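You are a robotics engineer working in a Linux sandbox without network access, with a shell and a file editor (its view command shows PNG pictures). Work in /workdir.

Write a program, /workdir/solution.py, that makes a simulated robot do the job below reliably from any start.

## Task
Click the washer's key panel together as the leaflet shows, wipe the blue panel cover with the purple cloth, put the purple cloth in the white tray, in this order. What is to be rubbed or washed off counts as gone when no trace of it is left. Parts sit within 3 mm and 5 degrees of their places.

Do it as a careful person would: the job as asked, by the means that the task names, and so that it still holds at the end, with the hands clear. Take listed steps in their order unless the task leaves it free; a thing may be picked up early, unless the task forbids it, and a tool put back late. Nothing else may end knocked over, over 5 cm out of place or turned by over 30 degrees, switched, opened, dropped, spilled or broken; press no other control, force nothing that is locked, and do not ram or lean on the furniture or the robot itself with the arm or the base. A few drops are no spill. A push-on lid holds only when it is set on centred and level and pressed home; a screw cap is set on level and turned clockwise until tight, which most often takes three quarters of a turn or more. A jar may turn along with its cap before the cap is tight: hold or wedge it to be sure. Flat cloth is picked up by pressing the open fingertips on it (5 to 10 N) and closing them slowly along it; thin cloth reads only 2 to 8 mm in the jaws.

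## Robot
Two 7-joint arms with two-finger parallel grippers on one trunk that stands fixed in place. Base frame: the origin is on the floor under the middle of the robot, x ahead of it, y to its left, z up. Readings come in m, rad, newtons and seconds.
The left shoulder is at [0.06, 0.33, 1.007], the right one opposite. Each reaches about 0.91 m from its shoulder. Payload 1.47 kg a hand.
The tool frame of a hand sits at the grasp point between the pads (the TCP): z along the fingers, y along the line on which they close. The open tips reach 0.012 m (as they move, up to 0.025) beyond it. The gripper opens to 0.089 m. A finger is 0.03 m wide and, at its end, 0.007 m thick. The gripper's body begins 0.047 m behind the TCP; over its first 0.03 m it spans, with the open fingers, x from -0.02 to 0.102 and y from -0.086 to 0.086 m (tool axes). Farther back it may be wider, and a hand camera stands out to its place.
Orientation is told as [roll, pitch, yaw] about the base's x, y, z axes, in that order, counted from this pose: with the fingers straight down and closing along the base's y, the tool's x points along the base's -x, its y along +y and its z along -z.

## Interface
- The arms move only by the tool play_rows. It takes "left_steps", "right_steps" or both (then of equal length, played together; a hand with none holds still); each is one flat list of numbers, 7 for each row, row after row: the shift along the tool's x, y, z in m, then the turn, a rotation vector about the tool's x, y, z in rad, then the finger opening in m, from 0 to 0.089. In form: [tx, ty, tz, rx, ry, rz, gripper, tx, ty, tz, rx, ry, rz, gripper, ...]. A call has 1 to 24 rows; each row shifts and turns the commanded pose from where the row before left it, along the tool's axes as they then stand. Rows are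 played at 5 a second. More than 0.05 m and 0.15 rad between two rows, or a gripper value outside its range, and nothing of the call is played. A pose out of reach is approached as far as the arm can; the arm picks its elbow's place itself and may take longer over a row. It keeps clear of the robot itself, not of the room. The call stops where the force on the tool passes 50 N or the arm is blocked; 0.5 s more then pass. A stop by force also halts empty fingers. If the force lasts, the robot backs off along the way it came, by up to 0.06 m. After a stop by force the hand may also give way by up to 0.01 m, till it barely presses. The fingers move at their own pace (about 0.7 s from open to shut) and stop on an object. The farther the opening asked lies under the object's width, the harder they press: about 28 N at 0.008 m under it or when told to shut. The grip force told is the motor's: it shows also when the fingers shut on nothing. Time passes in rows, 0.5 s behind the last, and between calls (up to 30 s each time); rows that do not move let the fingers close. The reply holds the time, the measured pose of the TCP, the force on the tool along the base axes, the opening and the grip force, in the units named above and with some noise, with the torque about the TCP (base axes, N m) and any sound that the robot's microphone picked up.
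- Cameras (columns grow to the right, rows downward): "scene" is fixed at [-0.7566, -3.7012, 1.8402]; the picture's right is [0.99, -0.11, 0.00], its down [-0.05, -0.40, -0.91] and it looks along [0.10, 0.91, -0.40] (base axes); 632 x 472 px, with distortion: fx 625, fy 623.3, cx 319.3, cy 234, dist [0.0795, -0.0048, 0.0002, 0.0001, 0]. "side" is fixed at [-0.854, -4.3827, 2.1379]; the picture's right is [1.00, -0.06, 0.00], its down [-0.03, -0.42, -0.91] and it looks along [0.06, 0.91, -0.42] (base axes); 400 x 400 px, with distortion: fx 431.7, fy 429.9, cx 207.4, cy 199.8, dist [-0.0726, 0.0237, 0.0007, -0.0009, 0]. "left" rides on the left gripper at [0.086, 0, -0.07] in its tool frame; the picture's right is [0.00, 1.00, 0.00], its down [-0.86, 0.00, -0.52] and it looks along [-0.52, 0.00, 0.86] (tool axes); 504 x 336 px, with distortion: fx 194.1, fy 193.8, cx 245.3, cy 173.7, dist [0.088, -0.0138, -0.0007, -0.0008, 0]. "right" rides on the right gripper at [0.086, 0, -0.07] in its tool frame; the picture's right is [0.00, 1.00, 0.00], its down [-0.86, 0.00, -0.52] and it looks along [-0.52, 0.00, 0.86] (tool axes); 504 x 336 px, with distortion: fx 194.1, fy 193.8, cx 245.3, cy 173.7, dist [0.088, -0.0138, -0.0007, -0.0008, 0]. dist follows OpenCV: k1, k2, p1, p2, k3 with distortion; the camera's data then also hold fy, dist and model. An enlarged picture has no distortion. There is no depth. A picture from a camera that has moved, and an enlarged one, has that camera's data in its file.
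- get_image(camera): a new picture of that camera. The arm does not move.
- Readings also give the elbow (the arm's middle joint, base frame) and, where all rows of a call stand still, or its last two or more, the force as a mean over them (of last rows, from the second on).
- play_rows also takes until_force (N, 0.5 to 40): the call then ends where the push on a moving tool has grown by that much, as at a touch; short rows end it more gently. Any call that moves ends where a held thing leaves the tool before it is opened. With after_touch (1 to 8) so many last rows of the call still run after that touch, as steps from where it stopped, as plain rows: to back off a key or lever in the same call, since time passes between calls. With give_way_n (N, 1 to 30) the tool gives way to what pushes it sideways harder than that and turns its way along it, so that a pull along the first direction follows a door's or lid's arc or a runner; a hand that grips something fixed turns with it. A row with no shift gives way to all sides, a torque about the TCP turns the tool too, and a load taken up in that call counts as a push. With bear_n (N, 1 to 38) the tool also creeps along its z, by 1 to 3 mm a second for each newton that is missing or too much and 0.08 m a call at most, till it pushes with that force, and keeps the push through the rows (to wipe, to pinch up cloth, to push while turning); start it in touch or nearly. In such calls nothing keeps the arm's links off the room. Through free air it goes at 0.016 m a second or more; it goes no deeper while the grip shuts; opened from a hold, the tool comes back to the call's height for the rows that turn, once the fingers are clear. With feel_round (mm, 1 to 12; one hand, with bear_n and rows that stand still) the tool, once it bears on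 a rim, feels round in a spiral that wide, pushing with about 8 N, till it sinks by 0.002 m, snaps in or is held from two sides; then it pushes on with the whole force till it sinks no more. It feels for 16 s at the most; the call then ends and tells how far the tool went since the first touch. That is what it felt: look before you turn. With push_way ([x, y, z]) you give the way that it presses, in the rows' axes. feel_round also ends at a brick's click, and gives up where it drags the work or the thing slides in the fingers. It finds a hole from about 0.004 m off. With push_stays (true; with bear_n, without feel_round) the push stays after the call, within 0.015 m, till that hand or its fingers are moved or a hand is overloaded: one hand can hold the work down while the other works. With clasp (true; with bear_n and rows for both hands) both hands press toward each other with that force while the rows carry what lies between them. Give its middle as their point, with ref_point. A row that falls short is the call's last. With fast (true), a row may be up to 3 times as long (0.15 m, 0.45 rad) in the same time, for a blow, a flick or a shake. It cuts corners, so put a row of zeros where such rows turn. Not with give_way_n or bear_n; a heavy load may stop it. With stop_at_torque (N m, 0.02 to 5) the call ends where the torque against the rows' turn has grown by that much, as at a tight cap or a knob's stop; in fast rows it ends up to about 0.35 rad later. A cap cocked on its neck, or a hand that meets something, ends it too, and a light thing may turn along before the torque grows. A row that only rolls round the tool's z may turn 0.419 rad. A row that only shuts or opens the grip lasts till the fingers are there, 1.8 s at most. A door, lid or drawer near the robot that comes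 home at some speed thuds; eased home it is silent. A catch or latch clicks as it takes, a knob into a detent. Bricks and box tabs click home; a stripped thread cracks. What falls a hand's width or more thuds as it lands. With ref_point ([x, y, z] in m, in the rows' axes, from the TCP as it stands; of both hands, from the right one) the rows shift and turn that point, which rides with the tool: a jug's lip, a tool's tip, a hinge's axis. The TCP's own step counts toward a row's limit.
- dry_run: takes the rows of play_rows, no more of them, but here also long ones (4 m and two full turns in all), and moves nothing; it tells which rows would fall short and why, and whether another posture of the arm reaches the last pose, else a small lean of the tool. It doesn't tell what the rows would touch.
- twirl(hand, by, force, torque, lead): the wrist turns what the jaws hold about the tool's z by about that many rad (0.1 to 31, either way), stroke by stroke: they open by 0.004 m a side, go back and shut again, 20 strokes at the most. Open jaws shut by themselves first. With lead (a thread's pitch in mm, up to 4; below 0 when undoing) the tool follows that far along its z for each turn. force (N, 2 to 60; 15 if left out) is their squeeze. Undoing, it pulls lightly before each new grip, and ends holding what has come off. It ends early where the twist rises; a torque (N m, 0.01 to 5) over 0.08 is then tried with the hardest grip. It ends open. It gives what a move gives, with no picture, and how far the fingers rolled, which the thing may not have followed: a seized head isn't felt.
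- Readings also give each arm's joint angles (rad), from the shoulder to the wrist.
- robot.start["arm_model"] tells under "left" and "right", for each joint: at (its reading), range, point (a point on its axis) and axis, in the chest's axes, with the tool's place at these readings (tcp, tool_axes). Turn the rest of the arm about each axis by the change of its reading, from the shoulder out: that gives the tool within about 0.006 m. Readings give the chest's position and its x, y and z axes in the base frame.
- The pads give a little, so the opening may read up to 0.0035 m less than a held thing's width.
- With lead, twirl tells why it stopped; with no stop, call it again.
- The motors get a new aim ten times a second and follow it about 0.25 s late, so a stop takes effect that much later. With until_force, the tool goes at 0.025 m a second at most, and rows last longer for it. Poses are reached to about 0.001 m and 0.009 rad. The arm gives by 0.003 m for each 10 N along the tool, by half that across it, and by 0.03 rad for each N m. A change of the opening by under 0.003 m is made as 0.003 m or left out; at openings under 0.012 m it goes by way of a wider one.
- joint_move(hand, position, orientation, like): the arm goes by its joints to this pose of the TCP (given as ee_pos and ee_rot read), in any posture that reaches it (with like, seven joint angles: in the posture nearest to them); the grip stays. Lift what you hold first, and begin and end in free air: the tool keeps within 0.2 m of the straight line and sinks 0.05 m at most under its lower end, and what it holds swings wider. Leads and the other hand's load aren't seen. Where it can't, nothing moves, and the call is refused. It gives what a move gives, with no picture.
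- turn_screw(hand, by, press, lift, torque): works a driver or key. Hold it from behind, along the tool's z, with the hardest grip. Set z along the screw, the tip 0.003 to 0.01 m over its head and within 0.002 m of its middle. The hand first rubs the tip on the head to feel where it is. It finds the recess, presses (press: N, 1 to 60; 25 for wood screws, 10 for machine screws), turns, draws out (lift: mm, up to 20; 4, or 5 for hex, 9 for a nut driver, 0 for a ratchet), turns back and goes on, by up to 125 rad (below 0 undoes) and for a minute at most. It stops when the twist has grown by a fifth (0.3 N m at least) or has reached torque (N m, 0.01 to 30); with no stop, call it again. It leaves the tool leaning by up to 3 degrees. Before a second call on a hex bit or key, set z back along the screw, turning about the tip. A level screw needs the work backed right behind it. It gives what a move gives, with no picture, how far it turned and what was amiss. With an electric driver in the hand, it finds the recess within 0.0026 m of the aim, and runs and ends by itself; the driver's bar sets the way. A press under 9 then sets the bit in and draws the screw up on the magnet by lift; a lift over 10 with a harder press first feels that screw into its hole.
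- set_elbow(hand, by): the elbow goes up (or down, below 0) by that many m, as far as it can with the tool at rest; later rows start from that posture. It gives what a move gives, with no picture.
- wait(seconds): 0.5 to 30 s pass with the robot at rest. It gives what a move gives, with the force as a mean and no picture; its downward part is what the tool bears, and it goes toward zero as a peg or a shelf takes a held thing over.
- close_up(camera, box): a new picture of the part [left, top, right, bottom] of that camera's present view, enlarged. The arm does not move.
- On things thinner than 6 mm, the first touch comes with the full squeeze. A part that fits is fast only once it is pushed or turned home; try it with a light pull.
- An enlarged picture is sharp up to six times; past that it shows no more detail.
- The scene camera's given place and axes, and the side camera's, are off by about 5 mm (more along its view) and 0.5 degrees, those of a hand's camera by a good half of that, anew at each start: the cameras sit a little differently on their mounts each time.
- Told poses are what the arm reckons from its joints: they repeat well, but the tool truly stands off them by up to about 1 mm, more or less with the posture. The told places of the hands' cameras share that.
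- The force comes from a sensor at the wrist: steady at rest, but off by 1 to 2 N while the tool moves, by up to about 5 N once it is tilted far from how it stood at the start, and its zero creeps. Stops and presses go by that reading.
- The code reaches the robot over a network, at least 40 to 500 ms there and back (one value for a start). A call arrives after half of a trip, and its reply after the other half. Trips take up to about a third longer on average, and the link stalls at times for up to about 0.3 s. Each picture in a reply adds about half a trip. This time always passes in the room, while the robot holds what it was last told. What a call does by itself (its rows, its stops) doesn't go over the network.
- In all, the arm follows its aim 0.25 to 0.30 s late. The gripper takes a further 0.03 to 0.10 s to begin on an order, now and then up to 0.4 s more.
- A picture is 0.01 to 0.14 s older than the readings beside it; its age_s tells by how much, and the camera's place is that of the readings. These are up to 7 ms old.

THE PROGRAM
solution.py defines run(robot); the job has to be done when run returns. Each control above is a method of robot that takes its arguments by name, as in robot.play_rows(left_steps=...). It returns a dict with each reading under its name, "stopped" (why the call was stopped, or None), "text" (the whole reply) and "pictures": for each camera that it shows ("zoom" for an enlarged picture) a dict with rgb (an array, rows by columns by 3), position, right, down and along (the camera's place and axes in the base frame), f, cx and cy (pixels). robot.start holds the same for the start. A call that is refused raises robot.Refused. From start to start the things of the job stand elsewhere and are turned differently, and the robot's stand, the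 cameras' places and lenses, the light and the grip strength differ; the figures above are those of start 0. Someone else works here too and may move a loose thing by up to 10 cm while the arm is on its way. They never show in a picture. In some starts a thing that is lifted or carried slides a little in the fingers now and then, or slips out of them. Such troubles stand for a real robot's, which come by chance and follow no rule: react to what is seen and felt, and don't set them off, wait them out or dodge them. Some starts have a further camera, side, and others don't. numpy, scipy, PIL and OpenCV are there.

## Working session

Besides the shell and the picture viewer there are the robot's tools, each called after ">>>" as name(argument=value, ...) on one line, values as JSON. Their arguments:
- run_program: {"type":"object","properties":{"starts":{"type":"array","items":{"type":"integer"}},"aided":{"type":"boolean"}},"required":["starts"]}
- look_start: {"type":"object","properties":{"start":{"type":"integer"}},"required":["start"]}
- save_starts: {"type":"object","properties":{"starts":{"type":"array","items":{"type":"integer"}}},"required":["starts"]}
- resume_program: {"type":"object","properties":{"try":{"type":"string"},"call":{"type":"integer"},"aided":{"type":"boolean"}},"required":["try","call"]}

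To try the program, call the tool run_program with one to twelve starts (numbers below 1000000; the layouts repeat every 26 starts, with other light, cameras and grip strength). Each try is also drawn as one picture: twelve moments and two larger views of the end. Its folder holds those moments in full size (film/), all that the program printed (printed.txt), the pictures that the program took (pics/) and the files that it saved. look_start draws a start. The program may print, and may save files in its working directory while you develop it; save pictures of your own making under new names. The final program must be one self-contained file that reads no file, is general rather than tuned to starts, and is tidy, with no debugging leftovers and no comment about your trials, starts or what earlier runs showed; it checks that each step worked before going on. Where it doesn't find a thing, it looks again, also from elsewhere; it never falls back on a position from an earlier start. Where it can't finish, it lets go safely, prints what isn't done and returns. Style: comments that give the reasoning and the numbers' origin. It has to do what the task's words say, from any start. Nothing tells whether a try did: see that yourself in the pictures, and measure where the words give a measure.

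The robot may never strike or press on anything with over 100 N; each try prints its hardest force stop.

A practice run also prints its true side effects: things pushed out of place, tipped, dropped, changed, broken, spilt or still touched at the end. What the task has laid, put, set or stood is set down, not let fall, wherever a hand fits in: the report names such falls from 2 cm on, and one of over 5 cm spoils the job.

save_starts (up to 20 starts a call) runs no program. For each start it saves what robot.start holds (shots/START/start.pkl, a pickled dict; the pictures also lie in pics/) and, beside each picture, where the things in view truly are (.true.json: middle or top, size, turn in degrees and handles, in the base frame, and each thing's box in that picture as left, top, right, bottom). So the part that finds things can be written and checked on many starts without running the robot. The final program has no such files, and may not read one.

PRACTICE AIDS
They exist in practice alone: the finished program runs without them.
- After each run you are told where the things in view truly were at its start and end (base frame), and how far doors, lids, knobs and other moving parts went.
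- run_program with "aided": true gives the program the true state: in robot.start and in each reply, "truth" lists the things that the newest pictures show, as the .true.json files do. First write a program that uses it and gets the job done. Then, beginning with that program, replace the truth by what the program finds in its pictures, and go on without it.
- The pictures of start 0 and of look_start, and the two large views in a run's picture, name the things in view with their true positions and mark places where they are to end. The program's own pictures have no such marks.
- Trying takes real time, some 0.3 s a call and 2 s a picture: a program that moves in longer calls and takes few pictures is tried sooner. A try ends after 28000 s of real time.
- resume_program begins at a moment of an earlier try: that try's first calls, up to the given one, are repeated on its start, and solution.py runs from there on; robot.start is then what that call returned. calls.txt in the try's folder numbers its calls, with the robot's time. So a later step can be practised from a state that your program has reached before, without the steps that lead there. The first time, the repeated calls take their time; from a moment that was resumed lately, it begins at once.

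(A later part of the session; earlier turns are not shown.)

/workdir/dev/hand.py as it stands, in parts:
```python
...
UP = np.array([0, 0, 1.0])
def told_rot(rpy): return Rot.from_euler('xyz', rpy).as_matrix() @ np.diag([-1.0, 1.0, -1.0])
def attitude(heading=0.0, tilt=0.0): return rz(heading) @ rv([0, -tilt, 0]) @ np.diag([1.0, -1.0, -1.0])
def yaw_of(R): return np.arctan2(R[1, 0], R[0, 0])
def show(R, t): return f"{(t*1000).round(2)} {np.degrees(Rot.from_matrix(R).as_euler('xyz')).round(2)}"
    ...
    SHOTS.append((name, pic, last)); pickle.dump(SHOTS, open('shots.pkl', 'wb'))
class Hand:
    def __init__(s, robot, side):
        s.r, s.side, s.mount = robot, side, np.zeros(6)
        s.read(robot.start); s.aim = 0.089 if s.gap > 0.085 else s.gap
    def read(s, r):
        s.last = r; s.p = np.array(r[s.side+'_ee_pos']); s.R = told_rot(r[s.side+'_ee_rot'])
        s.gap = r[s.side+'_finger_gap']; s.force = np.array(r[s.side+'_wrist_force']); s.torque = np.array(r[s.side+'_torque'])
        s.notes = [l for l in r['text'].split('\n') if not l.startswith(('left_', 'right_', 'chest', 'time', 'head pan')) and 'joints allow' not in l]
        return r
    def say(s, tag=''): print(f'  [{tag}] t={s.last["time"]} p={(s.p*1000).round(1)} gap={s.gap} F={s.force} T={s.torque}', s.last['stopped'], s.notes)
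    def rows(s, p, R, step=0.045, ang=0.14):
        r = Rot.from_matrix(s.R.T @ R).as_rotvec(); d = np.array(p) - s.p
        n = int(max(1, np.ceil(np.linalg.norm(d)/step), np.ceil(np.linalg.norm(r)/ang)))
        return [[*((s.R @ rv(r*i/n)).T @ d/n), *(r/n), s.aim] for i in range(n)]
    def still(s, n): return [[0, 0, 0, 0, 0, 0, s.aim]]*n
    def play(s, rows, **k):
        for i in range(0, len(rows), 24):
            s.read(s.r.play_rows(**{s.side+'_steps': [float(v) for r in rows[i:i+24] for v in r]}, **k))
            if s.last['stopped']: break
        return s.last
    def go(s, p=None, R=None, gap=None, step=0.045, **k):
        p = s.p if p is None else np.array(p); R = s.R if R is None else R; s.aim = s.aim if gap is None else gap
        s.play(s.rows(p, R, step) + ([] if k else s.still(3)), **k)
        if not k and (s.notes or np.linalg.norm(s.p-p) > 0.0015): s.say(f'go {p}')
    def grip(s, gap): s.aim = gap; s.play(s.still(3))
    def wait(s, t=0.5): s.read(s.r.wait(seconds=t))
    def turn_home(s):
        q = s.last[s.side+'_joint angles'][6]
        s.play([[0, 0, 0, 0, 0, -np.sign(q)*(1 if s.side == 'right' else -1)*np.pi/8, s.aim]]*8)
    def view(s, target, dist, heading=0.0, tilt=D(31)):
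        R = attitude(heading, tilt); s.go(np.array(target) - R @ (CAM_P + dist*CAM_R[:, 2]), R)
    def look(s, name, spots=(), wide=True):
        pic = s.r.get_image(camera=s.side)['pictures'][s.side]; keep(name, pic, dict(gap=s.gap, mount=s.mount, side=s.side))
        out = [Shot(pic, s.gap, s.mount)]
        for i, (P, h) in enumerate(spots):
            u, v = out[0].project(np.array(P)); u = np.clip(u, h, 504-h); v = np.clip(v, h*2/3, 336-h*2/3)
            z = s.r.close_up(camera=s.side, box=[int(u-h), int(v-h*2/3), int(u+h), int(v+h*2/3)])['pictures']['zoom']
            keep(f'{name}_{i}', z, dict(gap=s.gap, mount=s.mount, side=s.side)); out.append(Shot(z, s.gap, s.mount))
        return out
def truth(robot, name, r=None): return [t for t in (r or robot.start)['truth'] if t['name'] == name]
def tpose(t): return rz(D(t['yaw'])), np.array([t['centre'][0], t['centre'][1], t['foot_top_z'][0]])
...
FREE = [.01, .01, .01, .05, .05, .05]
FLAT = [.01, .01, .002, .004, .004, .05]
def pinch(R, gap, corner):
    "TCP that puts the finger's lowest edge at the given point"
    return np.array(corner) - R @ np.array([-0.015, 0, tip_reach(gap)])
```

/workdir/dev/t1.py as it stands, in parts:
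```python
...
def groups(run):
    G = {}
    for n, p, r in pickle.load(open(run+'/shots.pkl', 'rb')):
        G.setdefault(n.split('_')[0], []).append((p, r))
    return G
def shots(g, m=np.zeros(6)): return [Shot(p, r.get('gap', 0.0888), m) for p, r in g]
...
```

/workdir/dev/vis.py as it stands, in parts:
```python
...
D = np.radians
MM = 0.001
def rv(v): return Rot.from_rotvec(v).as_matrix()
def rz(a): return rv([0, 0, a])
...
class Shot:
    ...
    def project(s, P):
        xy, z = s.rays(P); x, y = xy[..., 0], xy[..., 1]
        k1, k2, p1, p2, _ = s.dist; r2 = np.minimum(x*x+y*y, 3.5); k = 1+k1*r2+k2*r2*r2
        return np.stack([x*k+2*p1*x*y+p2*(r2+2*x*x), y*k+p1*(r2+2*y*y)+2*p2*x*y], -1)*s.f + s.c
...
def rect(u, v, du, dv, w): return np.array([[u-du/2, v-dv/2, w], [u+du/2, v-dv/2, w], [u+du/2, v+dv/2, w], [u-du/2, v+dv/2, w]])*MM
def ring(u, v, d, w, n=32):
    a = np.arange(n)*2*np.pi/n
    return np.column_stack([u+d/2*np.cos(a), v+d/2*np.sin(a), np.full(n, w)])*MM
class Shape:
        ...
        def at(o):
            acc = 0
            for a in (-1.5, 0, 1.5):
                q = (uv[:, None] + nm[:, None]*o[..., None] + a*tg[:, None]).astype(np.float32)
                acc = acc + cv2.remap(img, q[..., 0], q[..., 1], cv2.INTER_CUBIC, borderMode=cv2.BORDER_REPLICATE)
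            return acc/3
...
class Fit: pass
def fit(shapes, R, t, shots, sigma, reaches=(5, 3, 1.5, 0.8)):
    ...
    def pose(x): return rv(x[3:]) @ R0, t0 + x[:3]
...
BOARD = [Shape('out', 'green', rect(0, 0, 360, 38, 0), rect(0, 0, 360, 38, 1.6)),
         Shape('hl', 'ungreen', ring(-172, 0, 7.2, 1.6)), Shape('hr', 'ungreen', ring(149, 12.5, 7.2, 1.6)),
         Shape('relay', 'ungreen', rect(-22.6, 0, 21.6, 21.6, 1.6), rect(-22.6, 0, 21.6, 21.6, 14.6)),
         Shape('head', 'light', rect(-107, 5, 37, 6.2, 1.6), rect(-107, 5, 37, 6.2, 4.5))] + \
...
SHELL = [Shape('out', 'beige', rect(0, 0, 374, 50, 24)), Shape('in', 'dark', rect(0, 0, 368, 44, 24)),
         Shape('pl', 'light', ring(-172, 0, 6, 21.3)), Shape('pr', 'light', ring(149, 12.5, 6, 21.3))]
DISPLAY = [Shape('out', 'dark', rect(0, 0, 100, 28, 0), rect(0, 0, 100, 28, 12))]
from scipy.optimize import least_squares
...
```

>>> run_program(starts=[1], aided=true)

```text
start 1: the program ran to its end; ended at 114 s after 85 calls; force stops 0; side effects: none; picture: runs/007_start1/film.png
truly, at the start (base frame, m): green circuit board middle [0.668, 0.113, 0.747], turned -87.0 degrees; black display block middle [0.76, -0.252, 0.746], turned -126.0 degrees; blue panel cover middle [0.572, 0.05, 0.747], turned -86.0 degrees; silver key cap middle [0.624, -0.27, 0.75], turned 175.0 degrees; silver key cap middle [0.661, -0.128, 0.75], turned 178.0 degrees; silver key cap middle [0.546, -0.228, 0.75], turned -179.0 degrees; silver key cap middle [0.671, -0.169, 0.75], turned -159.0 degrees; red key cap middle [0.649, -0.215, 0.75], turned 168.0 degrees; green key cap middle [0.558, -0.283, 0.75], turned 152.0 degrees; purple cloth middle [0.62, 0.382, 0.743], its own corners [[0.53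, 0.426, 0.742], [0.531, 0.425, 0.745], [0.71, 0.421, 0.745], [0.709, 0.424, 0.742]], 56% lying open; panel tray top [0.86, 0.385, 0.744], turned -90.0 degrees; teal t-shirt middle [0.771, -0.689, 0.742], its own corners (two of the hem, then the upper outer ends) [[0.565, -0.887, 0.742], [0.518, -0.557, 0.742], [0.85, -0.424, 0.743], [0.92, -0.923, 0.743]], the middle of its top edge [0.972, -0.661, 0.742], 100% lying open
truly, at the end (base frame, m): green circuit board middle [0.761, 0.049, 0.767], turned -90.0 degrees; black display block middle [0.76, -0.252, 0.746], turned -126.0 degrees; blue panel cover middle [0.572, 0.05, 0.747], turned -86.0 degrees; silver key cap middle [0.624, -0.27, 0.75], turned 175.0 degrees; silver key cap middle [0.661, -0.128, 0.75], turned 178.0 degrees; silver key cap middle [0.546, -0.228, 0.75], turned -179.0 degrees; silver key cap middle [0.671, -0.169, 0.75], turned -159.0 degrees; red key cap middle [0.649, -0.215, 0.75], turned 168.0 degrees; green key cap middle [0.558, -0.283, 0.75], turned 152.0 degrees; purple cloth middle [0.62, 0.382, 0.743], its own corners [[0.53, 0.426, 0.742], [0.531, 0.425, 0.745], [0.71, 0.421, 0.745], [0.709, 0.424, 0.742]], 56% lying open; beige panel shell middle [0.76, 0.049, 0.764], turned -90.0 degrees; leaflet middle [0.995, -0.064, 0.873], turned -101.0 degrees; white tray middle [0.86, 0.385, 0.755], turned -90.0 degrees; teal t-shirt middle [0.771, -0.689, 0.742], its own corners (two of the hem, then the upper outer ends) [[0.565, -0.887, 0.742], [0.518, -0.557, 0.742], [0.85, -0.424, 0.743], [0.92, -0.923, 0.743]], the middle of its top edge [0.972, -0.661, 0.742], 100% lying open
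[]
    board [758.28  48.01 773.92] [ -0.05  -0.13 -90.02]
  [w18] t=89.9 p=[754.2  70.9 799.3] gap=0.0221 F=[ 0.2  0.3 -1.5] T=[0.06 0.01 0.01] None []
    board [758.58  47.64 768.1 ] [ -0.05  -0.07 -90.  ]
  [w14] t=91.3 p=[753.4  71.3 796.2] gap=0.0221 F=[ 0.8  0.2 -1.3] T=[ 0.03 -0.02  0.02] None []
    board [757.81  48.01 765.02] [ -0.05  -0.13 -89.95]
  [w10] t=92.9 p=[754.2  71.3 792.9] gap=0.0221 F=[ 0.6  0.2 -1. ] T=[0.01 0.02 0.12] None []
    board [758.55  47.99 761.73] [  0.07  -0.13 -90.25]
  [w8] t=94.4 p=[754.2  71.  792.1] gap=0.0221 F=[0.2 1.4 0.3] T=[-0.24 -0.01  0.02] stopped in row 3 (left hand): the force on the tool changed by as much as was asked; the commanded pose now lies on the row's line, as far along as the tool got ["stopped in row 3 (left hand): the force on the tool changed by as much as was asked; the commanded pose now lies on the row's line, as far along as the tool got"]
    board [758.55  47.69 760.93] [  0.07  -0.13 -90.25]
  [push] t=95.9 p=[754.4  71.1 791.9] gap=0.0221 F=[-0.1  1.4  1.4] T=[-0.27 -0.02 -0.02] None []
    board [758.72  47.78 760.73] [  0.07  -0.13 -90.3 ]
  [push] t=97.3 p=[754.5  71.1 791.8] gap=0.0221 F=[-1.4  1.7  3.1] T=[-0.28 -0.03  0.03] None []
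    board [758.86  47.78 760.64] [  0.12  -0.13 -90.3 ]
  [push] t=98.7 p=[754.4  71.1 791.7] gap=0.0221 F=[0.3 1.6 3.7] T=[-0.24 -0.07  0.03] None []
    board [758.86  47.78 760.55] [  0.35  -0.13 -90.36]
  [push] t=100.1 p=[754.5  71.  791.8] gap=0.0221 F=[-3.   2.3  5.7] T=[-0.23 -0.04  0.  ] None []
    board [758.94  47.69 760.64] [  0.24  -0.13 -90.25]
  [push] t=101.5 p=[754.7  71.  791.7] gap=0.0221 F=[-3.9  2.5  7. ] T=[-0.21 -0.03  0.11] None []
    board [759.14  47.69 760.54] [  0.24  -0.13 -90.25]
  [push] t=103.0 p=[754.6  71.  791.6] gap=0.0221 F=[-2.5  2.5  7.3] T=[-0.17 -0.09  0.03] None []
    board [759.22  47.76 760.42] [  0.47  -0.02 -90.1 ]
  [push] t=104.4 p=[754.7  71.  791.6] gap=0.0221 F=[-3.5  2.8  8.6] T=[-0.16 -0.09  0.07] None []
    board [759.39  47.76 760.43] [  0.58  -0.02 -90.1 ]
  [push] t=105.8 p=[754.7  71.  791.6] gap=0.0221 F=[-4.3  3.2  9.9] T=[-0.18 -0.07  0.07] None []
    board [759.39  47.76 760.43] [  0.58  -0.02 -90.1 ]
  [open] t=108.0 p=[754.6  71.  791.7] gap=0.0304 F=[ 0.2  0.1 -0.3] T=[-0.02  0.02  0.  ] None []
  [go [0.7546 0.071  0.8417]] t=110.4 p=[754.9  70.2 833.8] gap=0.0304 F=[ 0.2 -0.1 -0.4] T=[0.01 0.01 0.  ] None []
board [759.12  46.44 760.05] [  0.54  -0.03 -90.25] 0.7027667984189724
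```

```bash
cd /workdir; cat $(ls -d runs/* | tail -1)/printed.txt
```

```text
  [touch 0.0 0] t=10.8 p=[535.2 300.  764.2] gap=0.0 F=[ 0.2 -0.1  0. ] T=[0.03 0.02 0.  ] stopped in row 9 (left hand): the force on the tool changed by as much as was asked; the commanded pose now lies on the row's line, as far along as the tool got ["stopped in row 9 (left hand): the force on the tool changed by as much as was asked; the commanded pose now lies on the row's line, as far along as the tool got"]
  [w] t=11.9 p=[535.2 300.  764.2] gap=0.0 F=[ 0.1 -0.1  0. ] T=[0.02 0.02 0.  ] None []
   corner [0.5202 0.3    0.7399]
  [still] t=13.1 p=[535.2 300.  764.2] gap=0.0 F=[ 0.1 -0.1 -0.1] T=[0.02 0.02 0.  ] None []
  [go [0.5352 0.3    0.7622]] t=14.5 p=[535.2 300.  764.1] gap=0.0 F=[-1.6  0.   4.2] T=[0.03 0.13 0.01] None []
  [down 2] t=14.5 p=[535.2 300.  764.1] gap=0.0 F=[-1.6  0.   4.2] T=[0.03 0.13 0.01] None []
  [still] t=15.7 p=[535.2 300.  764.1] gap=0.0 F=[-1.8  0.   4.2] T=[0.03 0.11 0.  ] None []
  [still] t=16.9 p=[535.2 300.  764.1] gap=0.0 F=[-1.8  0.   4.3] T=[0.02 0.12 0.  ] None []
  [go [0.5352 0.3    0.7941]] t=18.3 p=[535.4 300.  792. ] gap=0.0 F=[ 0.  -0.2 -0.1] T=[0.02 0.01 0.  ] None []
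  [touch 0.0 15] t=23.7 p=[528.3 299.9 767.1] gap=0.0 F=[ 0.2 -0.1 -0.1] T=[-0.01  0.01  0.  ] stopped in row 9 (left hand): the force on the tool changed by as much as was asked; the commanded pose now lies on the row's line, as far along as the tool got ["stopped in row 9 (left hand): the force on the tool changed by as much as was asked; the commanded pose now lies on the row's line, as far along as the tool got"]
  [w] t=24.8 p=[528.3 300.  767.1] gap=0.0 F=[ 0.2  0.1 -0.2] T=[-0.02  0.01 -0.01] None []
   corner [0.5201 0.2998 0.7398]
  [touch 0.0 30] t=31.6 p=[521.  300.2 768.5] gap=0.0 F=[ 0.3  0.2 -0.3] T=[-0.03  0.   -0.01] stopped in row 9 (left hand): the force on the tool changed by as much as was asked; the commanded pose now lies on the row's line, as far along as the tool got ["stopped in row 9 (left hand): the force on the tool changed by as much as was asked; the commanded pose now lies on the row's line, as far along as the tool got"]
  [w] t=32.6 p=[520.8 300.1 768.3] gap=0.0 F=[ 0.3  0.  -0.3] T=[-0.01  0.01  0.  ] None []
   corner [0.52   0.3    0.7398]
  [touch 0.03 0] t=39.8 p=[535.6 300.6 764.7] gap=0.0301 F=[ 0.1 -0.1  1. ] T=[-0.01  0.04  0.  ] stopped in row 8 (left hand): the force on the tool changed by as much as was asked; the commanded pose now lies on the row's line, as far along as the tool got ["stopped in row 8 (left hand): the force on the tool changed by as much as was asked; the commanded pose now lies on the row's line, as far along as the tool got"]
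  [w] t=40.8 p=[535.6 300.6 764.7] gap=0.0301 F=[ 0.4 -0.3  0.9] T=[0.01 0.04 0.01] None []
   corner [0.5206 0.3006 0.74  ]
  [still] t=42.0 p=[535.6 300.6 764.7] gap=0.0301 F=[ 0.5 -0.3  0.9] T=[0.01 0.04 0.01] None []
  [go [0.5356 0.3006 0.7627]] t=43.5 p=[535.6 300.6 764.7] gap=0.0301 F=[-1.1  0.   4.8] T=[-0.01  0.11  0.  ] None []
  [down 2] t=43.5 p=[535.6 300.6 764.7] gap=0.0301 F=[-1.1  0.   4.8] T=[-0.01  0.11  0.  ] None []
  [still] t=44.7 p=[535.6 300.6 764.7] gap=0.0301 F=[-1.  -0.1  4.7] T=[0.   0.12 0.  ] None []
  [still] t=45.9 p=[535.6 300.6 764.7] gap=0.0301 F=[-1.2  0.1  4.6] T=[-0.02  0.1   0.  ] None []
  [go [0.5356 0.3006 0.7947]] t=47.3 p=[534.8 300.5 792.3] gap=0.0301 F=[ 0.3 -0.3 -0.4] T=[0.04 0.04 0.  ] None []
  [touch 0.03 15] t=52.6 p=[527.8 300.  767.5] gap=0.0301 F=[0.4 0.  0.1] T=[0.   0.03 0.  ] stopped in row 9 (left hand): the force on the tool changed by as much as was asked; the commanded pose now lies on the row's line, as far along as the tool got ["stopped in row 9 (left hand): the force on the tool changed by as much as was asked; the commanded pose now lies on the row's line, as far along as the tool got"]
  [w] t=53.6 p=[527.8 299.9 767.5] gap=0.0301 F=[0.5 0.  0.1] T=[0.01 0.05 0.  ] None []
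   corner [0.5198 0.2998 0.7398]
  [touch 0.03 30] t=60.6 p=[520.2 299.3 768.7] gap=0.0301 F=[ 0.5 -0.1 -0.2] T=[-0.02 -0.01  0.  ] stopped in row 9 (left hand): the force on the tool changed by as much as was asked; the commanded pose now lies on the row's line, as far along as the tool got ["stopped in row 9 (left hand): the force on the tool changed by as much as was asked; the commanded pose now lies on the row's line, as far along as the tool got"]
  [w] t=61.6 p=[520.2 299.3 768.7] gap=0.0301 F=[ 0.4 -0.1 -0.2] T=[-0.02  0.    0.  ] None []
   corner [0.5196 0.2993 0.7398]
shell [758.23  47.83 750.96] [ -0.09  -0.13 -90.07] 0.8565830721003135
board [666.59 111.81 740.16] [  0.33  -0.2  -87.37] 0.7957244655581948
  [down] t=73.5 p=[660.9 134.1 771.4] gap=0.0301 F=[ 0.3  0.2 -0.4] T=[-0.03  0.02  0.  ] None []
  [grip] t=75.2 p=[661.  134.1 771.3] gap=0.0221 F=[ 0.   0.  -0.6] T=[-0.01 -0.01 -0.01] None []
  [lift] t=77.4 p=[661.3 134.4 816.9] gap=0.0221 F=[ 0.1  0.  -1.5] T=[0.02 0.   0.  ] None []
expected [757.93  47.52 782.87] [  0.    -0.28 -90.08] seen [758.24  46.33 783.32] [  1.72  -0.52 -90.11] 0.7015706806282722 670
expected [758.78  48.11 782.82] [ -0.     0.36 -90.18] seen [759.01  48.13 782.76] [ -0.5    0.13 -89.95] 0.7308377896613191 410
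expected [757.96  47.52 782.87] [  0.13  -0.26 -89.93] seen [757.94  47.81 782.63] [  0.07  -0.13 -90.02] 0.7117437722419929 400
  [hover] t=84.9 p=[753.3  71.4 814.6] gap=0.0221 F=[ 0.2  0.  -1.4] T=[0.02 0.01 0.01] None []
  [w26] t=86.9 p=[754.5  70.5 807.8] gap=0.0221 F=[ 0.3 -0.3 -1.3] T=[0.07 0.02 0.01] None []
    board [758.88  47.48 776.42] [ -0.05   0.37 -90.01]
  [w22] t=88.3 p=[753.9  71.3 805.1] gap=0.0221 F=[ 0.3  0.  -1.1] T=[0.02 0.03 0.  ] None []
    board [758.28  48.01 773.92] [ -0.05  -0.13 -90.02]
  [w18] t=89.9 p=[754.2  70.9 799.3] gap=0.0221 F=[ 0.2  0.3 -1.5] T=[0.06 0.01 0.01] None []
    board [758.58  47.64 768.1 ] [ -0.05  -0.07 -90.  ]
  [w14] t=91.3 p=[753.4  71.3 796.2] gap=0.0221 F=[ 0.8  0.2 -1.3] T=[ 0.03 -0.02  0.02] None []
    board [757.81  48.01 765.02] [ -0.05  -0.13 -89.95]
  [w10] t=92.9 p=[754.2  71.3 792.9] gap=0.0221 F=[ 0.6  0.2 -1. ] T=[0.01 0.02 0.12] None []
    board [758.55  47.99 761.73] [  0.07  -0.13 -90.25]
  [w8] t=94.4 p=[754.2  71.  792.1] gap=0.0221 F=[0.2 1.4 0.3] T=[-0.24 -0.01  0.02] stopped in row 3 (left hand): the force on the tool changed by as much as was asked; the commanded pose now lies on the row's line, as far along as the tool got ["stopped in row 3 (left hand): the force on the tool changed by as much as was asked; the commanded pose now lies on the row's line, as far along as the tool got"]
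    board [758.55  47.69 760.93] [  0.07  -0.13 -90.25]
  [push] t=95.9 p=[754.4  71.1 791.9] gap=0.0221 F=[-0.1  1.4  1.4] T=[-0.27 -0.02 -0.02] None []
    board [758.72  47.78 760.73] [  0.07  -0.13 -90.3 ]
  [push] t=97.3 p=[754.5  71.1 791.8] gap=0.0221 F=[-1.4  1.7  3.1] T=[-0.28 -0.03  0.03] None []
    board [758.86  47.78 760.64] [  0.12  -0.13 -90.3 ]
  [push] t=98.7 p=[754.4  71.1 791.7] gap=0.0221 F=[0.3 1.6 3.7] T=[-0.24 -0.07  0.03] None []
    board [758.86  47.78 760.55] [  0.35  -0.13 -90.36]
  [push] t=100.1 p=[754.5  71.  791.8] gap=0.0221 F=[-3.   2.3  5.7] T=[-0.23 -0.04  0.  ] None []
    board [758.94  47.69 760.64] [  0.24  -0.13 -90.25]
  [push] t=101.5 p=[754.7  71.  791.7] gap=0.0221 F=[-3.9  2.5  7. ] T=[-0.21 -0.03  0.11] None []
    board [759.14  47.69 760.54] [  0.24  -0.13 -90.25]
  [push] t=103.0 p=[754.6  71.  791.6] gap=0.0221 F=[-2.5  2.5  7.3] T=[-0.17 -0.09  0.03] None []
    board [759.22  47.76 760.42] [  0.47  -0.02 -90.1 ]
  [push] t=104.4 p=[754.7  71.  791.6] gap=0.0221 F=[-3.5  2.8  8.6] T=[-0.16 -0.09  0.07] None []
    board [759.39  47.76 760.43] [  0.58  -0.02 -90.1 ]
  [push] t=105.8 p=[754.7  71.  791.6] gap=0.0221 F=[-4.3  3.2  9.9] T=[-0.18 -0.07  0.07] None []
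    board [759.39  47.76 760.43] [  0.58  -0.02 -90.1 ]
  [open] t=108.0 p=[754.6  71.  791.7] gap=0.0304 F=[ 0.2  0.1 -0.3] T=[-0.02  0.02  0.  ] None []
  [go [0.7546 0.071  0.8417]] t=110.4 p=[754.9  70.2 833.8] gap=0.0304 F=[ 0.2 -0.1 -0.4] T=[0.01 0.01 0.  ] None []
board [759.12  46.44 760.05] [  0.54  -0.03 -90.25] 0.7027667984189724
```

```bash
cd /workdir; cat >> dev/t1.py <<'EOF'
def ortho(shots_, R, t, hu, hv, res):
    us = np.arange(-hu, hu, res)+res/2; vs = -(np.arange(-hv, hv, res)+res/2)
    U, V = np.meshgrid(us, vs); P = np.stack([U, V, 0*U], -1)*MM @ R.T + t
    out = np.zeros(U.shape+(3,), np.uint8)
    for s in shots_:
        uv = s.project(P).astype(np.float32); h, w = s.rgb.shape[:2]
        ok = (uv[..., 0] > 0) & (uv[..., 0] < w-1) & (uv[..., 1] > 0) & (uv[..., 1] < h-1)
        out[ok] = np.clip(cv2.remap(s.rgb, uv[..., 0], uv[..., 1], cv2.INTER_CUBIC), 0, 255)[ok]
    return out[:, :, ::-1].copy()
EOF
python3 - <<'EOF'
import sys; sys.path.insert(0,'dev')
from t1 import *
G=groups('runs/006_start1'); M=pickle.load(open('dev/mounts006.pkl','rb'))
ss=shots(G['Rdp0'],M['R'])
f=fit(DISPLAY,rz(D(-126)),np.array([.76,-.252,.741]),ss,[.003,.003,.003,.003,.003,.03]); print(f.t,f.share)
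im=ortho(ss,f.R,f.t+[0,0,.012],55,17,0.1)
o=(im[...,2].astype(int)-im[...,0])>60
n,lab,st,c=cv2.connectedComponentsWithStats(o.astype(np.uint8),connectivity=4)
for s in st[1:]: print([round(v,1) for v in (s[0]*.1-55,(s[0]+s[2])*.1-55,17-(s[1]+s[3])*.1,17-s[1]*.1)])
for k in range(-50,51,10): cv2.line(im,(int((k+55)*10),0),(int((k+55)*10),15),(0,255,255)); 
G=groups('runs/007_start1')
b=np.hstack([cv2.resize(G[n][i][0]['rgb'][:,:,::-1],(550,367)) for n,i in (('held0',0),('end',1))])
cv2.imwrite('pics/a.png',np.vstack([im,b]))
EOF
```

```text
[ 0.76012667 -0.25236864  0.7408818 ] 0.828125
[np.float64(-39.3), np.float64(-29.3), np.float64(6.8), np.float64(8.7)]
[np.float64(-23.8), np.float64(-13.9), np.float64(6.9), np.float64(8.7)]
[np.float64(9.0), np.float64(19.0), np.float64(6.8), np.float64(8.6)]
[np.float64(26.5), np.float64(36.4), np.float64(6.8), np.float64(8.6)]
[np.float64(-41.3), np.float64(-29.2), np.float64(-6.9), np.float64(7.0)]
[np.float64(-29.0), np.float64(-27.1), np.float64(-6.9), np.float64(7.0)]
[np.float64(-25.9), np.float64(-13.9), np.float64(-6.9), np.float64(7.0)]
[np.float64(19.3), np.float64(21.2), np.float64(-6.9), np.float64(7.0)]
[np.float64(-13.3), np.float64(-11.5), np.float64(-6.9), np.float64(6.9)]
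[np.float64(7.0), np.float64(19.0), np.float64(-6.9), np.float64(6.9)]
[np.float64(24.3), np.float64(26.1), np.float64(-6.9), np.float64(6.9)]
[np.float64(36.8), np.float64(38.6), np.float64(-6.9), np.float64(6.9)]
[np.float64(-6.7), np.float64(1.9), np.float64(-6.7), np.float64(4.9)]
[np.float64(26.4), np.float64(36.5), np.float64(-1.0), np.float64(0.7)]
[np.float64(-39.3), np.float64(-29.3), np.float64(-8.8), np.float64(-6.9)]
[np.float64(-23.8), np.float64(-13.9), np.float64(-8.8), np.float64(-6.9)]
[np.float64(9.0), np.float64(19.0), np.float64(-8.7), np.float64(-7.0)]
[np.float64(26.5), np.float64(36.4), np.float64(-8.8), np.float64(-7.0)]
```

View /workdir/pics/a.png

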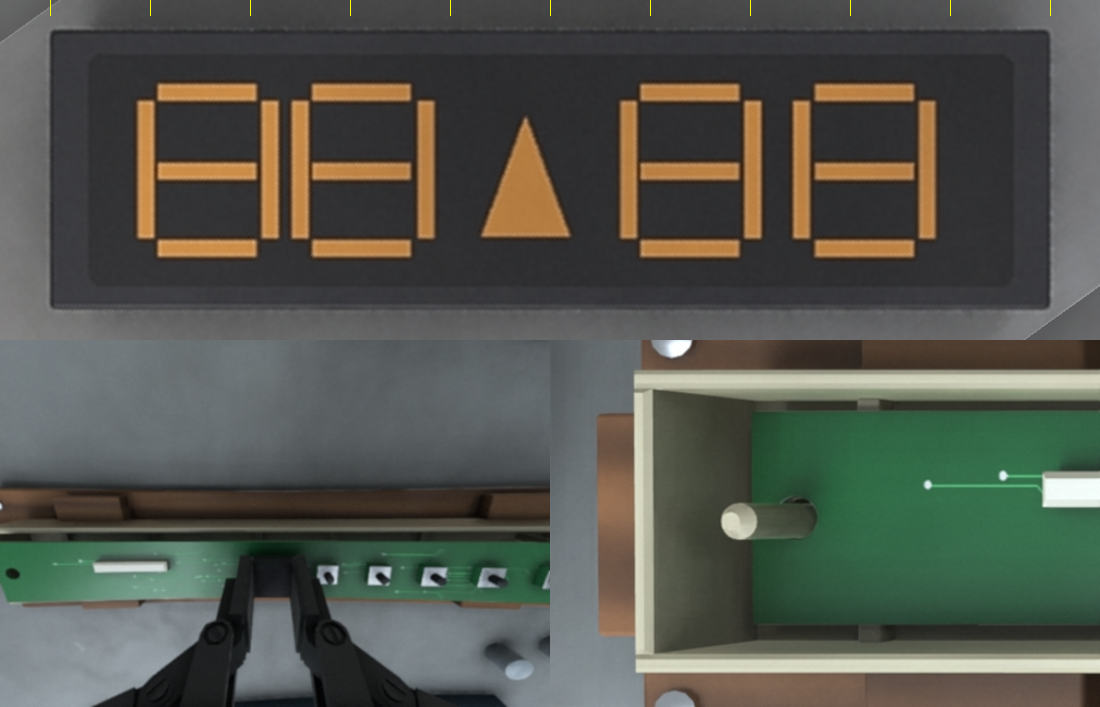

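```bash
cd /workdir; python3 - <<'EOF'
s=open('dev/vis.py').read()
s=s.replace("DISPLAY = [Shape('out', 'dark', rect(0, 0, 100, 28, 0), rect(0, 0, 100, 28, 12))]",
"""DISPLAY = [Shape('out', 'dark', rect(0, 0, 100, 28, 0), rect(0, 0, 100, 28, 12)),
           Shape('tri', 'orange', np.array([[-6.9, -6.7, 12], [2.1, -6.7, 12], [-2.4, 5.6, 12]])*MM)] + \\
          [Shape('cell', 'blue', rect(u, v, 10.5, 6.05, 12)) for u in (-34.25, -18.7, 14.05, 31.45) for v in (-3.9, 3.85)]
def cap(ch): return [Shape('out', ch, ring(0, 0, 20, 0), ring(0, 0, 20, 19.3), ring(0, 0, 18.6, 20))]""")
open('dev/vis.py','w').write(s)
s=open('dev/hand.py').read()
i=s.index('class Hand'); j=s.index('    def turn_home')
s=s[:i]+'''class Hand:
    def __init__(s, robot, side):
        s.r, s.side, s.mount = robot, side, np.zeros(6)
        s.read(robot.start); s.aim = 0.089 if s.gap > 0.085 else s.gap; s.cp, s.cR = s.p, s.R
    def read(s, r):
        s.last = r; s.p = np.array(r[s.side+'_ee_pos']); s.R = told_rot(r[s.side+'_ee_rot'])
        s.gap = r[s.side+'_finger_gap']; s.force = np.array(r[s.side+'_wrist_force']); s.torque = np.array(r[s.side+'_torque'])
        s.notes = [l for l in r['text'].split('\\n') if not l.startswith(('left_', 'right_', 'chest', 'time', 'head pan')) and 'joints allow' not in l]
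        return r
    def say(s, tag=''): print(f'  [{tag}] t={s.last["time"]} p={(s.p*1000).round(1)} dc={((s.p-s.cp)*1000).round(1)} dr={np.degrees(Rot.from_matrix(s.R@s.cR.T).as_rotvec()).round(1)} gap={s.gap} F={s.force} T={s.torque}', [n[:230] if 'as much as' not in n else n[:17] for n in s.notes])
    def rows(s, p, R, step=0.045, ang=0.14):
        r = Rot.from_matrix(s.cR.T @ R).as_rotvec(); d = np.array(p) - s.cp
        n = int(max(1, np.ceil(np.linalg.norm(d)/step-1e-6), np.ceil(np.linalg.norm(r)/ang)))
        return [[*((s.cR @ rv(r*i/n)).T @ d/n), *(r/n), s.aim] for i in range(n)]
    def still(s, n): return [[0, 0, 0, 0, 0, 0, s.aim]]*n
    def play(s, rows, **k):
        for i in range(0, len(rows), 24):
            part = rows[i:i+24]; p0 = s.cp
            s.read(s.r.play_rows(**{s.side+'_steps': [float(v) for r in part for v in r]}, **k))
            for r in part: s.cp, s.cR = s.cp + s.cR @ r[:3], s.cR @ rv(r[3:6])
            if s.last['stopped']:
                d = s.cp - p0
                s.cp = p0 + d*((s.p-p0) @ d)/max(d @ d, 1e-12)
                break
        return s.last
    def go(s, p=None, R=None, gap=None, step=0.045, **k):
        p = s.cp if p is None else np.array(p); R = s.cR if R is None else R; s.aim = s.aim if gap is None else gap
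        s.play(s.rows(p, R, step) + ([] if k else s.still(3)), **k)
        if not k and (s.notes or np.linalg.norm(s.p-p) > 0.0012): s.say(f'go')
    def bear(s, n, rows=10, **k):
        s.play(s.still(rows), bear_n=n, push_way=[float(v) for v in s.cR.T @ -UP], **k); s.say(f'bear {n}')
    def resync(s):
        s.play(s.still(2)); s.say('resync'); s.cp, s.cR = s.p, s.R
    def grip(s, gap): s.aim = gap; s.play(s.still(3))
    def wait(s, t=0.5): s.read(s.r.wait(seconds=t))
    def now(s): return s.R @ s.held[0], s.p + s.R @ s.held[1]
    def hold(s, pose): s.held = (s.R.T @ pose[0], s.R.T @ (pose[1]-s.p))
    def bring(s, goal, **k):
        Rt = goal[0] @ s.held[0].T; s.go(goal[1] - Rt @ s.held[1], Rt, **k)
    def nudge(s, pose, goal, **k):
        Q = goal[0] @ pose[0].T; s.go(goal[1] + Q @ (s.cp - pose[1]), Q @ s.cR, **k)
'''+s[j:]
s+='''
def flat(f): return rz(yaw_of(f.R)), f.t
def servo(H, shapes, goal, name, spots, sigma=FREE, n=3):
    for i in range(n):
        b = H.now(); f = fit(shapes, *b, H.look(f'{name}{i}', [(at(b, *s[:3]), s[3]) for s in spots]), sigma)
        print(name, 'expected', show(*b), 'seen', show(f.R, f.t), round(f.share, 2), f.n)
        H.hold((f.R, f.t))
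        if np.linalg.norm(f.t-goal[1]) < 0.0003 and Rot.from_matrix(f.R @ goal[0].T).magnitude() < D(0.3): break
        H.nudge((f.R, f.t), goal)
'''
open('dev/hand.py','w').write(s)
EOF
cat > dev/ex5.py <<'EOF'
def run(robot):
    R = Hand(robot, 'right'); L = Hand(robot, 'left')
    L.mount = np.r_[np.array([-2.43, -1.27, -1.47])*MM, D([-0.08, 0, 0.1])]; R.mount = np.r_[np.array([0.98, 0.03, 7.37])*MM, D([-0.01, 0.22, 0.12])]
    bd = tpose(truth(robot, 'green circuit board')[0]); sh = (rz(D(-90)), np.array([.76, .05, .752]))
    dp = tpose(truth(robot, 'black display block')[0])
    L.turn_home(); R.turn_home()
    L.view(at(sh, 0, 0, 24), 0.18)
    for i in range(3): L.say('settle'); L.wait(0.5)
    f = fit(SHELL, *sh, L.look('sh', [(at(sh, -165, 0, 24), 50), (at(sh, 160, 0, 24), 50)]), FLAT); print('shell', show(f.R, f.t), f.share); sh = flat(f)
    A = attitude(yaw_of(bd[0])+D(90), D(15))
    L.go(pinch(A, 0.03, at(bd, -22.6, -45, 70)), A, 0.03)
    f = fit(BOARD, *bd, L.look('bd'), FLAT); bd = flat(f); print('board', show(f.R, f.t), f.share)
    A = attitude(yaw_of(bd[0])+D(90), D(15))
    L.go(pinch(A, 0.03, at(bd, -22.6, -12.5, 25)), A)
    L.go(pinch(A, 0.03, at(bd, -22.6, -12.5, 3.6)), A, step=0.005, until_force=3); L.say('down')
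    L.grip(0); L.say('grip'); L.hold(bd)
    L.go(L.cp + UP*0.045, step=0.01)
    goal = (sh[0], at(sh, 0, 0, 30))
    L.bring(goal, step=0.02); servo(L, BOARD, goal, 'held', [])
    L.go(L.cp - UP*0.03, step=0.002, until_force=4); L.say('touch'); print('    board', show(*L.now()))
    for n in (8, 16, 24, 32):
        L.bear(n); print('    board', show(*L.now()))
        if 'click' in L.last['text']: break
    L.resync(); print('    board', show(*L.now()))
    L.grip(0.03); L.say('open'); L.go(L.cp + UP*0.05, step=0.01)
    L.go(gap=0.089); L.view(at(sh, -100, 0, 24), 0.16)
    ss = L.look('end', [(at(sh, -150, 0, 12), 70), (at(sh, -60, 0, 12), 70)])
    f = fit(BOARD, sh[0], at(sh, 0, 0, 6), ss, FREE); print('board', show(f.R, f.t), f.share)
    f = fit(SHELL, *sh, ss, FREE); print('shell', show(f.R, f.t), f.share)
    L.go([0.5, 0.3, 0.95], attitude(0, D(15)))
    # display, right hand
    R.view(at(dp, 0, 0, 12), 0.17)
    f = fit(DISPLAY, *dp, R.look('dp', [(at(dp, 0, 0, 12), 75)]), FLAT); dp = flat(f); print('disp', show(f.R, f.t), f.share)
    A = attitude(yaw_of(dp[0])+np.pi, D(10))
    R.go(pinch(A, 0.045, at(dp, 12, 0, 50)), A, 0.045)
    R.go(pinch(A, 0.045, at(dp, 12, 0, 2)), A, step=0.005, until_force=3); R.say('down')
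    R.grip(0); R.say('grip'); R.hold(dp); R.go(R.cp + UP*0.15, step=0.02)
    R.bring((rz(D(-90)), np.array([0.6, 0.0, 0.98])), step=0.03)
    A = attitude(D(-90), D(90)) @ rz(np.pi)
    L.go([0.5, 0.25, 0.9], attitude(D(-20), D(15)))
    L.go(L.cp, attitude(D(-20), D(15)))
    R.bring((rv([D(70), 0, 0]) @ rz(D(-90)), np.array([0.56, 0.0, 0.9])), step=0.03)
    L.go([0.55, 0.22, 0.9], attitude(D(-70), D(60)))
    L.go([0.56, 0.13, 0.84], attitude(D(-90), D(100)))
    L.look('under', [(R.now()[1], 80)])
    L.go([0.55, 0.3, 0.95], attitude(D(-60), D(40)))
    R.bring((rz(D(-90)), np.array([0.6, 0.0, 0.95])), step=0.03)
    R.bring((rz(D(-90)), np.array([0.665, 0.0, 0.76])), step=0.03)
    R.go(R.cp - UP*0.03, step=0.002, until_force=3); R.say('set'); dp = R.now()
    R.grip(0.045); R.go(R.cp + UP*0.06); R.go([0.5, -0.3, 0.95], attitude(0, D(15)))
    L.go([0.55, 0.2, 0.92], attitude(D(-90), D(20)))
    A = attitude(D(-90), D(20))
    L.go(pinch(A, 0.045, at(dp, -35, 0, 70)), A, 0.045)
    f = fit(DISPLAY, *dp, L.look('dpl', [(at(dp, 0, 0, 12), 75)]), FLAT); dp = flat(f); print('disp', show(f.R, f.t), f.share)
    A = attitude(yaw_of(dp[0]), D(20))
    L.go(pinch(A, 0.045, at(dp, -5, 0, 30)), A)
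    L.go(pinch(A, 0.045, at(dp, -5, 0, 3)), A, step=0.005, until_force=3); L.say('down')
    L.grip(0); L.say('grip'); L.hold(dp); L.go(L.cp + UP*0.045, step=0.01)
    goal = (sh[0], at(sh, -107, 0, 30))
    L.bring(goal, step=0.02); servo(L, DISPLAY, goal, 'hd', [(0, 0, 12, 90)], [.005, .005, .003, .03, .05, .03])
    L.go(L.cp - UP*0.03, step=0.002, until_force=4); L.say('touch'); print('    disp', show(*L.now()))
    L.look('dtouch', [(L.now()[1], 90)])
    for n in (8, 16, 24, 32):
        L.bear(n); print('    disp', show(*L.now()))
        if 'click' in L.last['text']: break
    L.resync(); print('    disp', show(*L.now()))
    L.grip(0.031); L.say('open'); L.go(L.cp + UP*0.05, step=0.005, until_force=6); L.say('up')
    L.go(gap=0.089); L.view(at(sh, -100, 0, 24), 0.16, D(-45))
    ss = L.look('end2', [(at(sh, -107, 0, 12), 90)])
    f = fit(DISPLAY, sh[0], at(sh, -107, 0, 9), ss, FREE); print('disp', show(f.R, f.t), f.share)
    f = fit(SHELL, *sh, ss, FREE); print('shell', show(f.R, f.t), f.share)
EOF
python3 - <<'EOF'
import sys; sys.path.insert(0,'/workdir/dev')
s=open('/workdir/dev/ex5.py').read()
# show the underside to the left hand: the right hand leans so that its fingers point toward +y
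s=s.replace("    A = attitude(D(-90), D(90)) @ rz(np.pi)\n","")
open('/workdir/dev/ex5.py','w').write(s)
EOF
cat dev/vis.py dev/hand.py dev/ex5.py > solution.py
```

```text
(no output)
```

>>> run_program(starts=[1], aided=true)

```text
start 1: the program ran to its end; ended at 141 s after 90 calls; force stops 0; side effects: none; picture: runs/008_start1/film.png
truly, at the start (base frame, m): green circuit board middle [0.668, 0.113, 0.747], turned -87.0 degrees; black display block middle [0.76, -0.252, 0.746], turned -126.0 degrees; blue panel cover middle [0.572, 0.05, 0.747], turned -86.0 degrees; silver key cap middle [0.624, -0.27, 0.75], turned 175.0 degrees; silver key cap middle [0.661, -0.128, 0.75], turned 178.0 degrees; silver key cap middle [0.546, -0.228, 0.75], turned -179.0 degrees; silver key cap middle [0.671, -0.169, 0.75], turned -159.0 degrees; red key cap middle [0.649, -0.215, 0.75], turned 168.0 degrees; green key cap middle [0.558, -0.283, 0.75], turned 152.0 degrees; purple cloth middle [0.62, 0.382, 0.743], its own corners [[0.53, 0.426, 0.742], [0.531, 0.425, 0.745], [0.71, 0.421, 0.745], [0.709, 0.424, 0.742]], 56% lying open; panel tray top [0.86, 0.385, 0.744], turned -90.0 degrees; teal t-shirt middle [0.771, -0.689, 0.742], its own corners (two of the hem, then the upper outer ends) [[0.565, -0.887, 0.742], [0.518, -0.557, 0.742], [0.85, -0.424, 0.743], [0.92, -0.923, 0.743]], the middle of its top edge [0.972, -0.661, 0.742], 100% lying open
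truly, at the end (base frame, m): green circuit board middle [0.758, 0.058, 0.773], turned -89.0 degrees; black display block middle [0.755, 0.167, 0.78], turned -90.0 degrees; blue panel cover middle [0.572, 0.049, 0.747], turned -86.0 degrees; silver key cap middle [0.624, -0.27, 0.75], turned 175.0 degrees; silver key cap middle [0.661, -0.128, 0.75], turned 178.0 degrees; silver key cap middle [0.546, -0.228, 0.75], turned -179.0 degrees; silver key cap middle [0.671, -0.169, 0.75], turned -159.0 degrees; red key cap middle [0.649, -0.215, 0.75], turned 168.0 degrees; green key cap middle [0.558, -0.283, 0.75], turned 152.0 degrees; purple cloth middle [0.62, 0.382, 0.743], its own corners [[0.53, 0.426, 0.742], [0.531, 0.425, 0.745], [0.71, 0.421, 0.745], [0.709, 0.424, 0.742]], 56% lying open; panel tray top [0.86, 0.385, 0.744], turned -90.0 degrees; beige panel shell middle [0.758, 0.058, 0.769], turned -89.0 degrees; white tray middle [0.86, 0.385, 0.755], turned -90.0 degrees; leaflet middle [0.995, -0.064, 0.873], turned -101.0 degrees
4  -0.39 -89.91] 0.79 565
  [go] t=116.2 p=[759.6 154.6 809.8] dc=[-1.6  0.1 -1.9] dr=[0.1 1.3 0.1] gap=0.028 F=[-0.1 -0.2 -0.6] T=[ 0.01 -0.01  0.  ] []
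hd expected [758.67 155.19 782.1 ] [  0.27   0.25 -89.89] seen [758.51 155.43 782.18] [  0.09   0.32 -89.92] 0.74 529
  [go] t=117.9 p=[759.5 154.5 808.8] dc=[-1.7 -0.  -2.1] dr=[-0.1  1.1  0.3] gap=0.028 F=[ 0.1 -0.2 -0.7] T=[ 0.    0.01 -0.01] []
hd expected [758.47 155.08 781.17] [  0.2   -0.19 -89.89] seen [758.6  155.17 780.79] [ -0.05  -0.2  -89.92] 0.71 508
  [go] t=119.6 p=[759.6 154.6 809.6] dc=[-1.5  0.1 -1.9] dr=[-0.3  1.2  0.3] gap=0.028 F=[ 0.2 -0.2 -0.6] T=[ 0.02  0.02 -0.01] []
  [touch] t=122.2 p=[759.8 155.  795.7] dc=[-1.3  0.5  0. ] dr=[-0.4  1.2  0.4] gap=0.028 F=[ 0.  -0.4  0.4] T=[ 0.   -0.02  0.  ] ['stopped in row 10']
    disp [758.9  155.62 767.69] [ -0.05  -0.32 -89.92]
  [bear 8] t=125.0 p=[760.7 154.7 796. ] dc=[-0.4  0.2  0.3] dr=[-0.3  1.3  0.2] gap=0.028 F=[-1.8  0.8  7. ] T=[-0.12  0.03 -0.04] []
    disp [759.75 155.37 768.  ] [ -0.16  -0.2  -90.08]
  [bear 16] t=127.6 p=[761.2 154.8 795.7] dc=[0.1 0.3 0. ] dr=[-0.7  0.9  0.1] gap=0.028 F=[-5.4  1.6 16.3] T=[-0.28  0.08 -0.07] []
    disp [760.43 155.28 767.69] [  0.22  -0.6  -90.23]
  [bear 24] t=130.2 p=[761.5 154.4 795. ] dc=[ 0.4 -0.1 -0.7] dr=[-0.7  0.7  0.2] gap=0.028 F=[-9.5  2.9 24.9] T=[-0.23  0.16  0.03] []
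    disp [760.84 154.88 766.98] [  0.43  -0.6  -90.15]
  [bear 32] t=132.8 p=[761.7 154.3 794.9] dc=[ 0.6 -0.2 -0.8] dr=[-0.6  0.7  0.3] gap=0.028 F=[-15.7   4.2  32.9] T=[-0.13  0.27  0.15] []
    disp [761.06 154.81 766.88] [  0.49  -0.54 -90.02]
  [resync] t=133.8 p=[761.7 154.3 794.9] dc=[ 0.6 -0.2 -0.8] dr=[-0.6  0.7  0.4] gap=0.028 F=[-15.7   4.3  33.1] T=[-0.12  0.27  0.16] []
    disp [761.06 154.83 766.88] [  0.49  -0.49 -89.9 ]
  [open] t=135.8 p=[761.4 154.3 794.8] dc=[-0.3  0.  -0.1] dr=[-0.2  0.4 -0.1] gap=0.0296 F=[-2.5 -0.1  0.6] T=[0.01 0.03 0.01] []
  [up] t=136.9 p=[760.2 155.1 793.3] dc=[-1.5  0.8  0. ] dr=[ 0.1  0.5 -0.1] gap=0.0288 F=[-1.4  0.  -0.2] T=[0.02 0.02 0.01] ['stopped in row 2 ']
  [go] t=138.9 p=[759.2 155.1 793.9] dc=[-2.5  0.8  0.6] dr=[ 0.5  0.6 -0.1] gap=0.0883 F=[ 0.  -0.2 -0.2] T=[ 0.03 -0.02  0.01] []
  [go] t=141.3 p=[730.1 175.1 831.8] dc=[-2.   0.5  0.7] dr=[ 0.6  0.9 -0.3] gap=0.0883 F=[ 0.2 -0.1 -0.4] T=[-0.01  0.   -0.01] []
disp [762.74 153.22 777.51] [ 17.17   9.08 -90.14] 0.2709529276693456
shell [757.12  44.64 757.55] [  0.16   1.   -89.23] 0.9108108108108108
```

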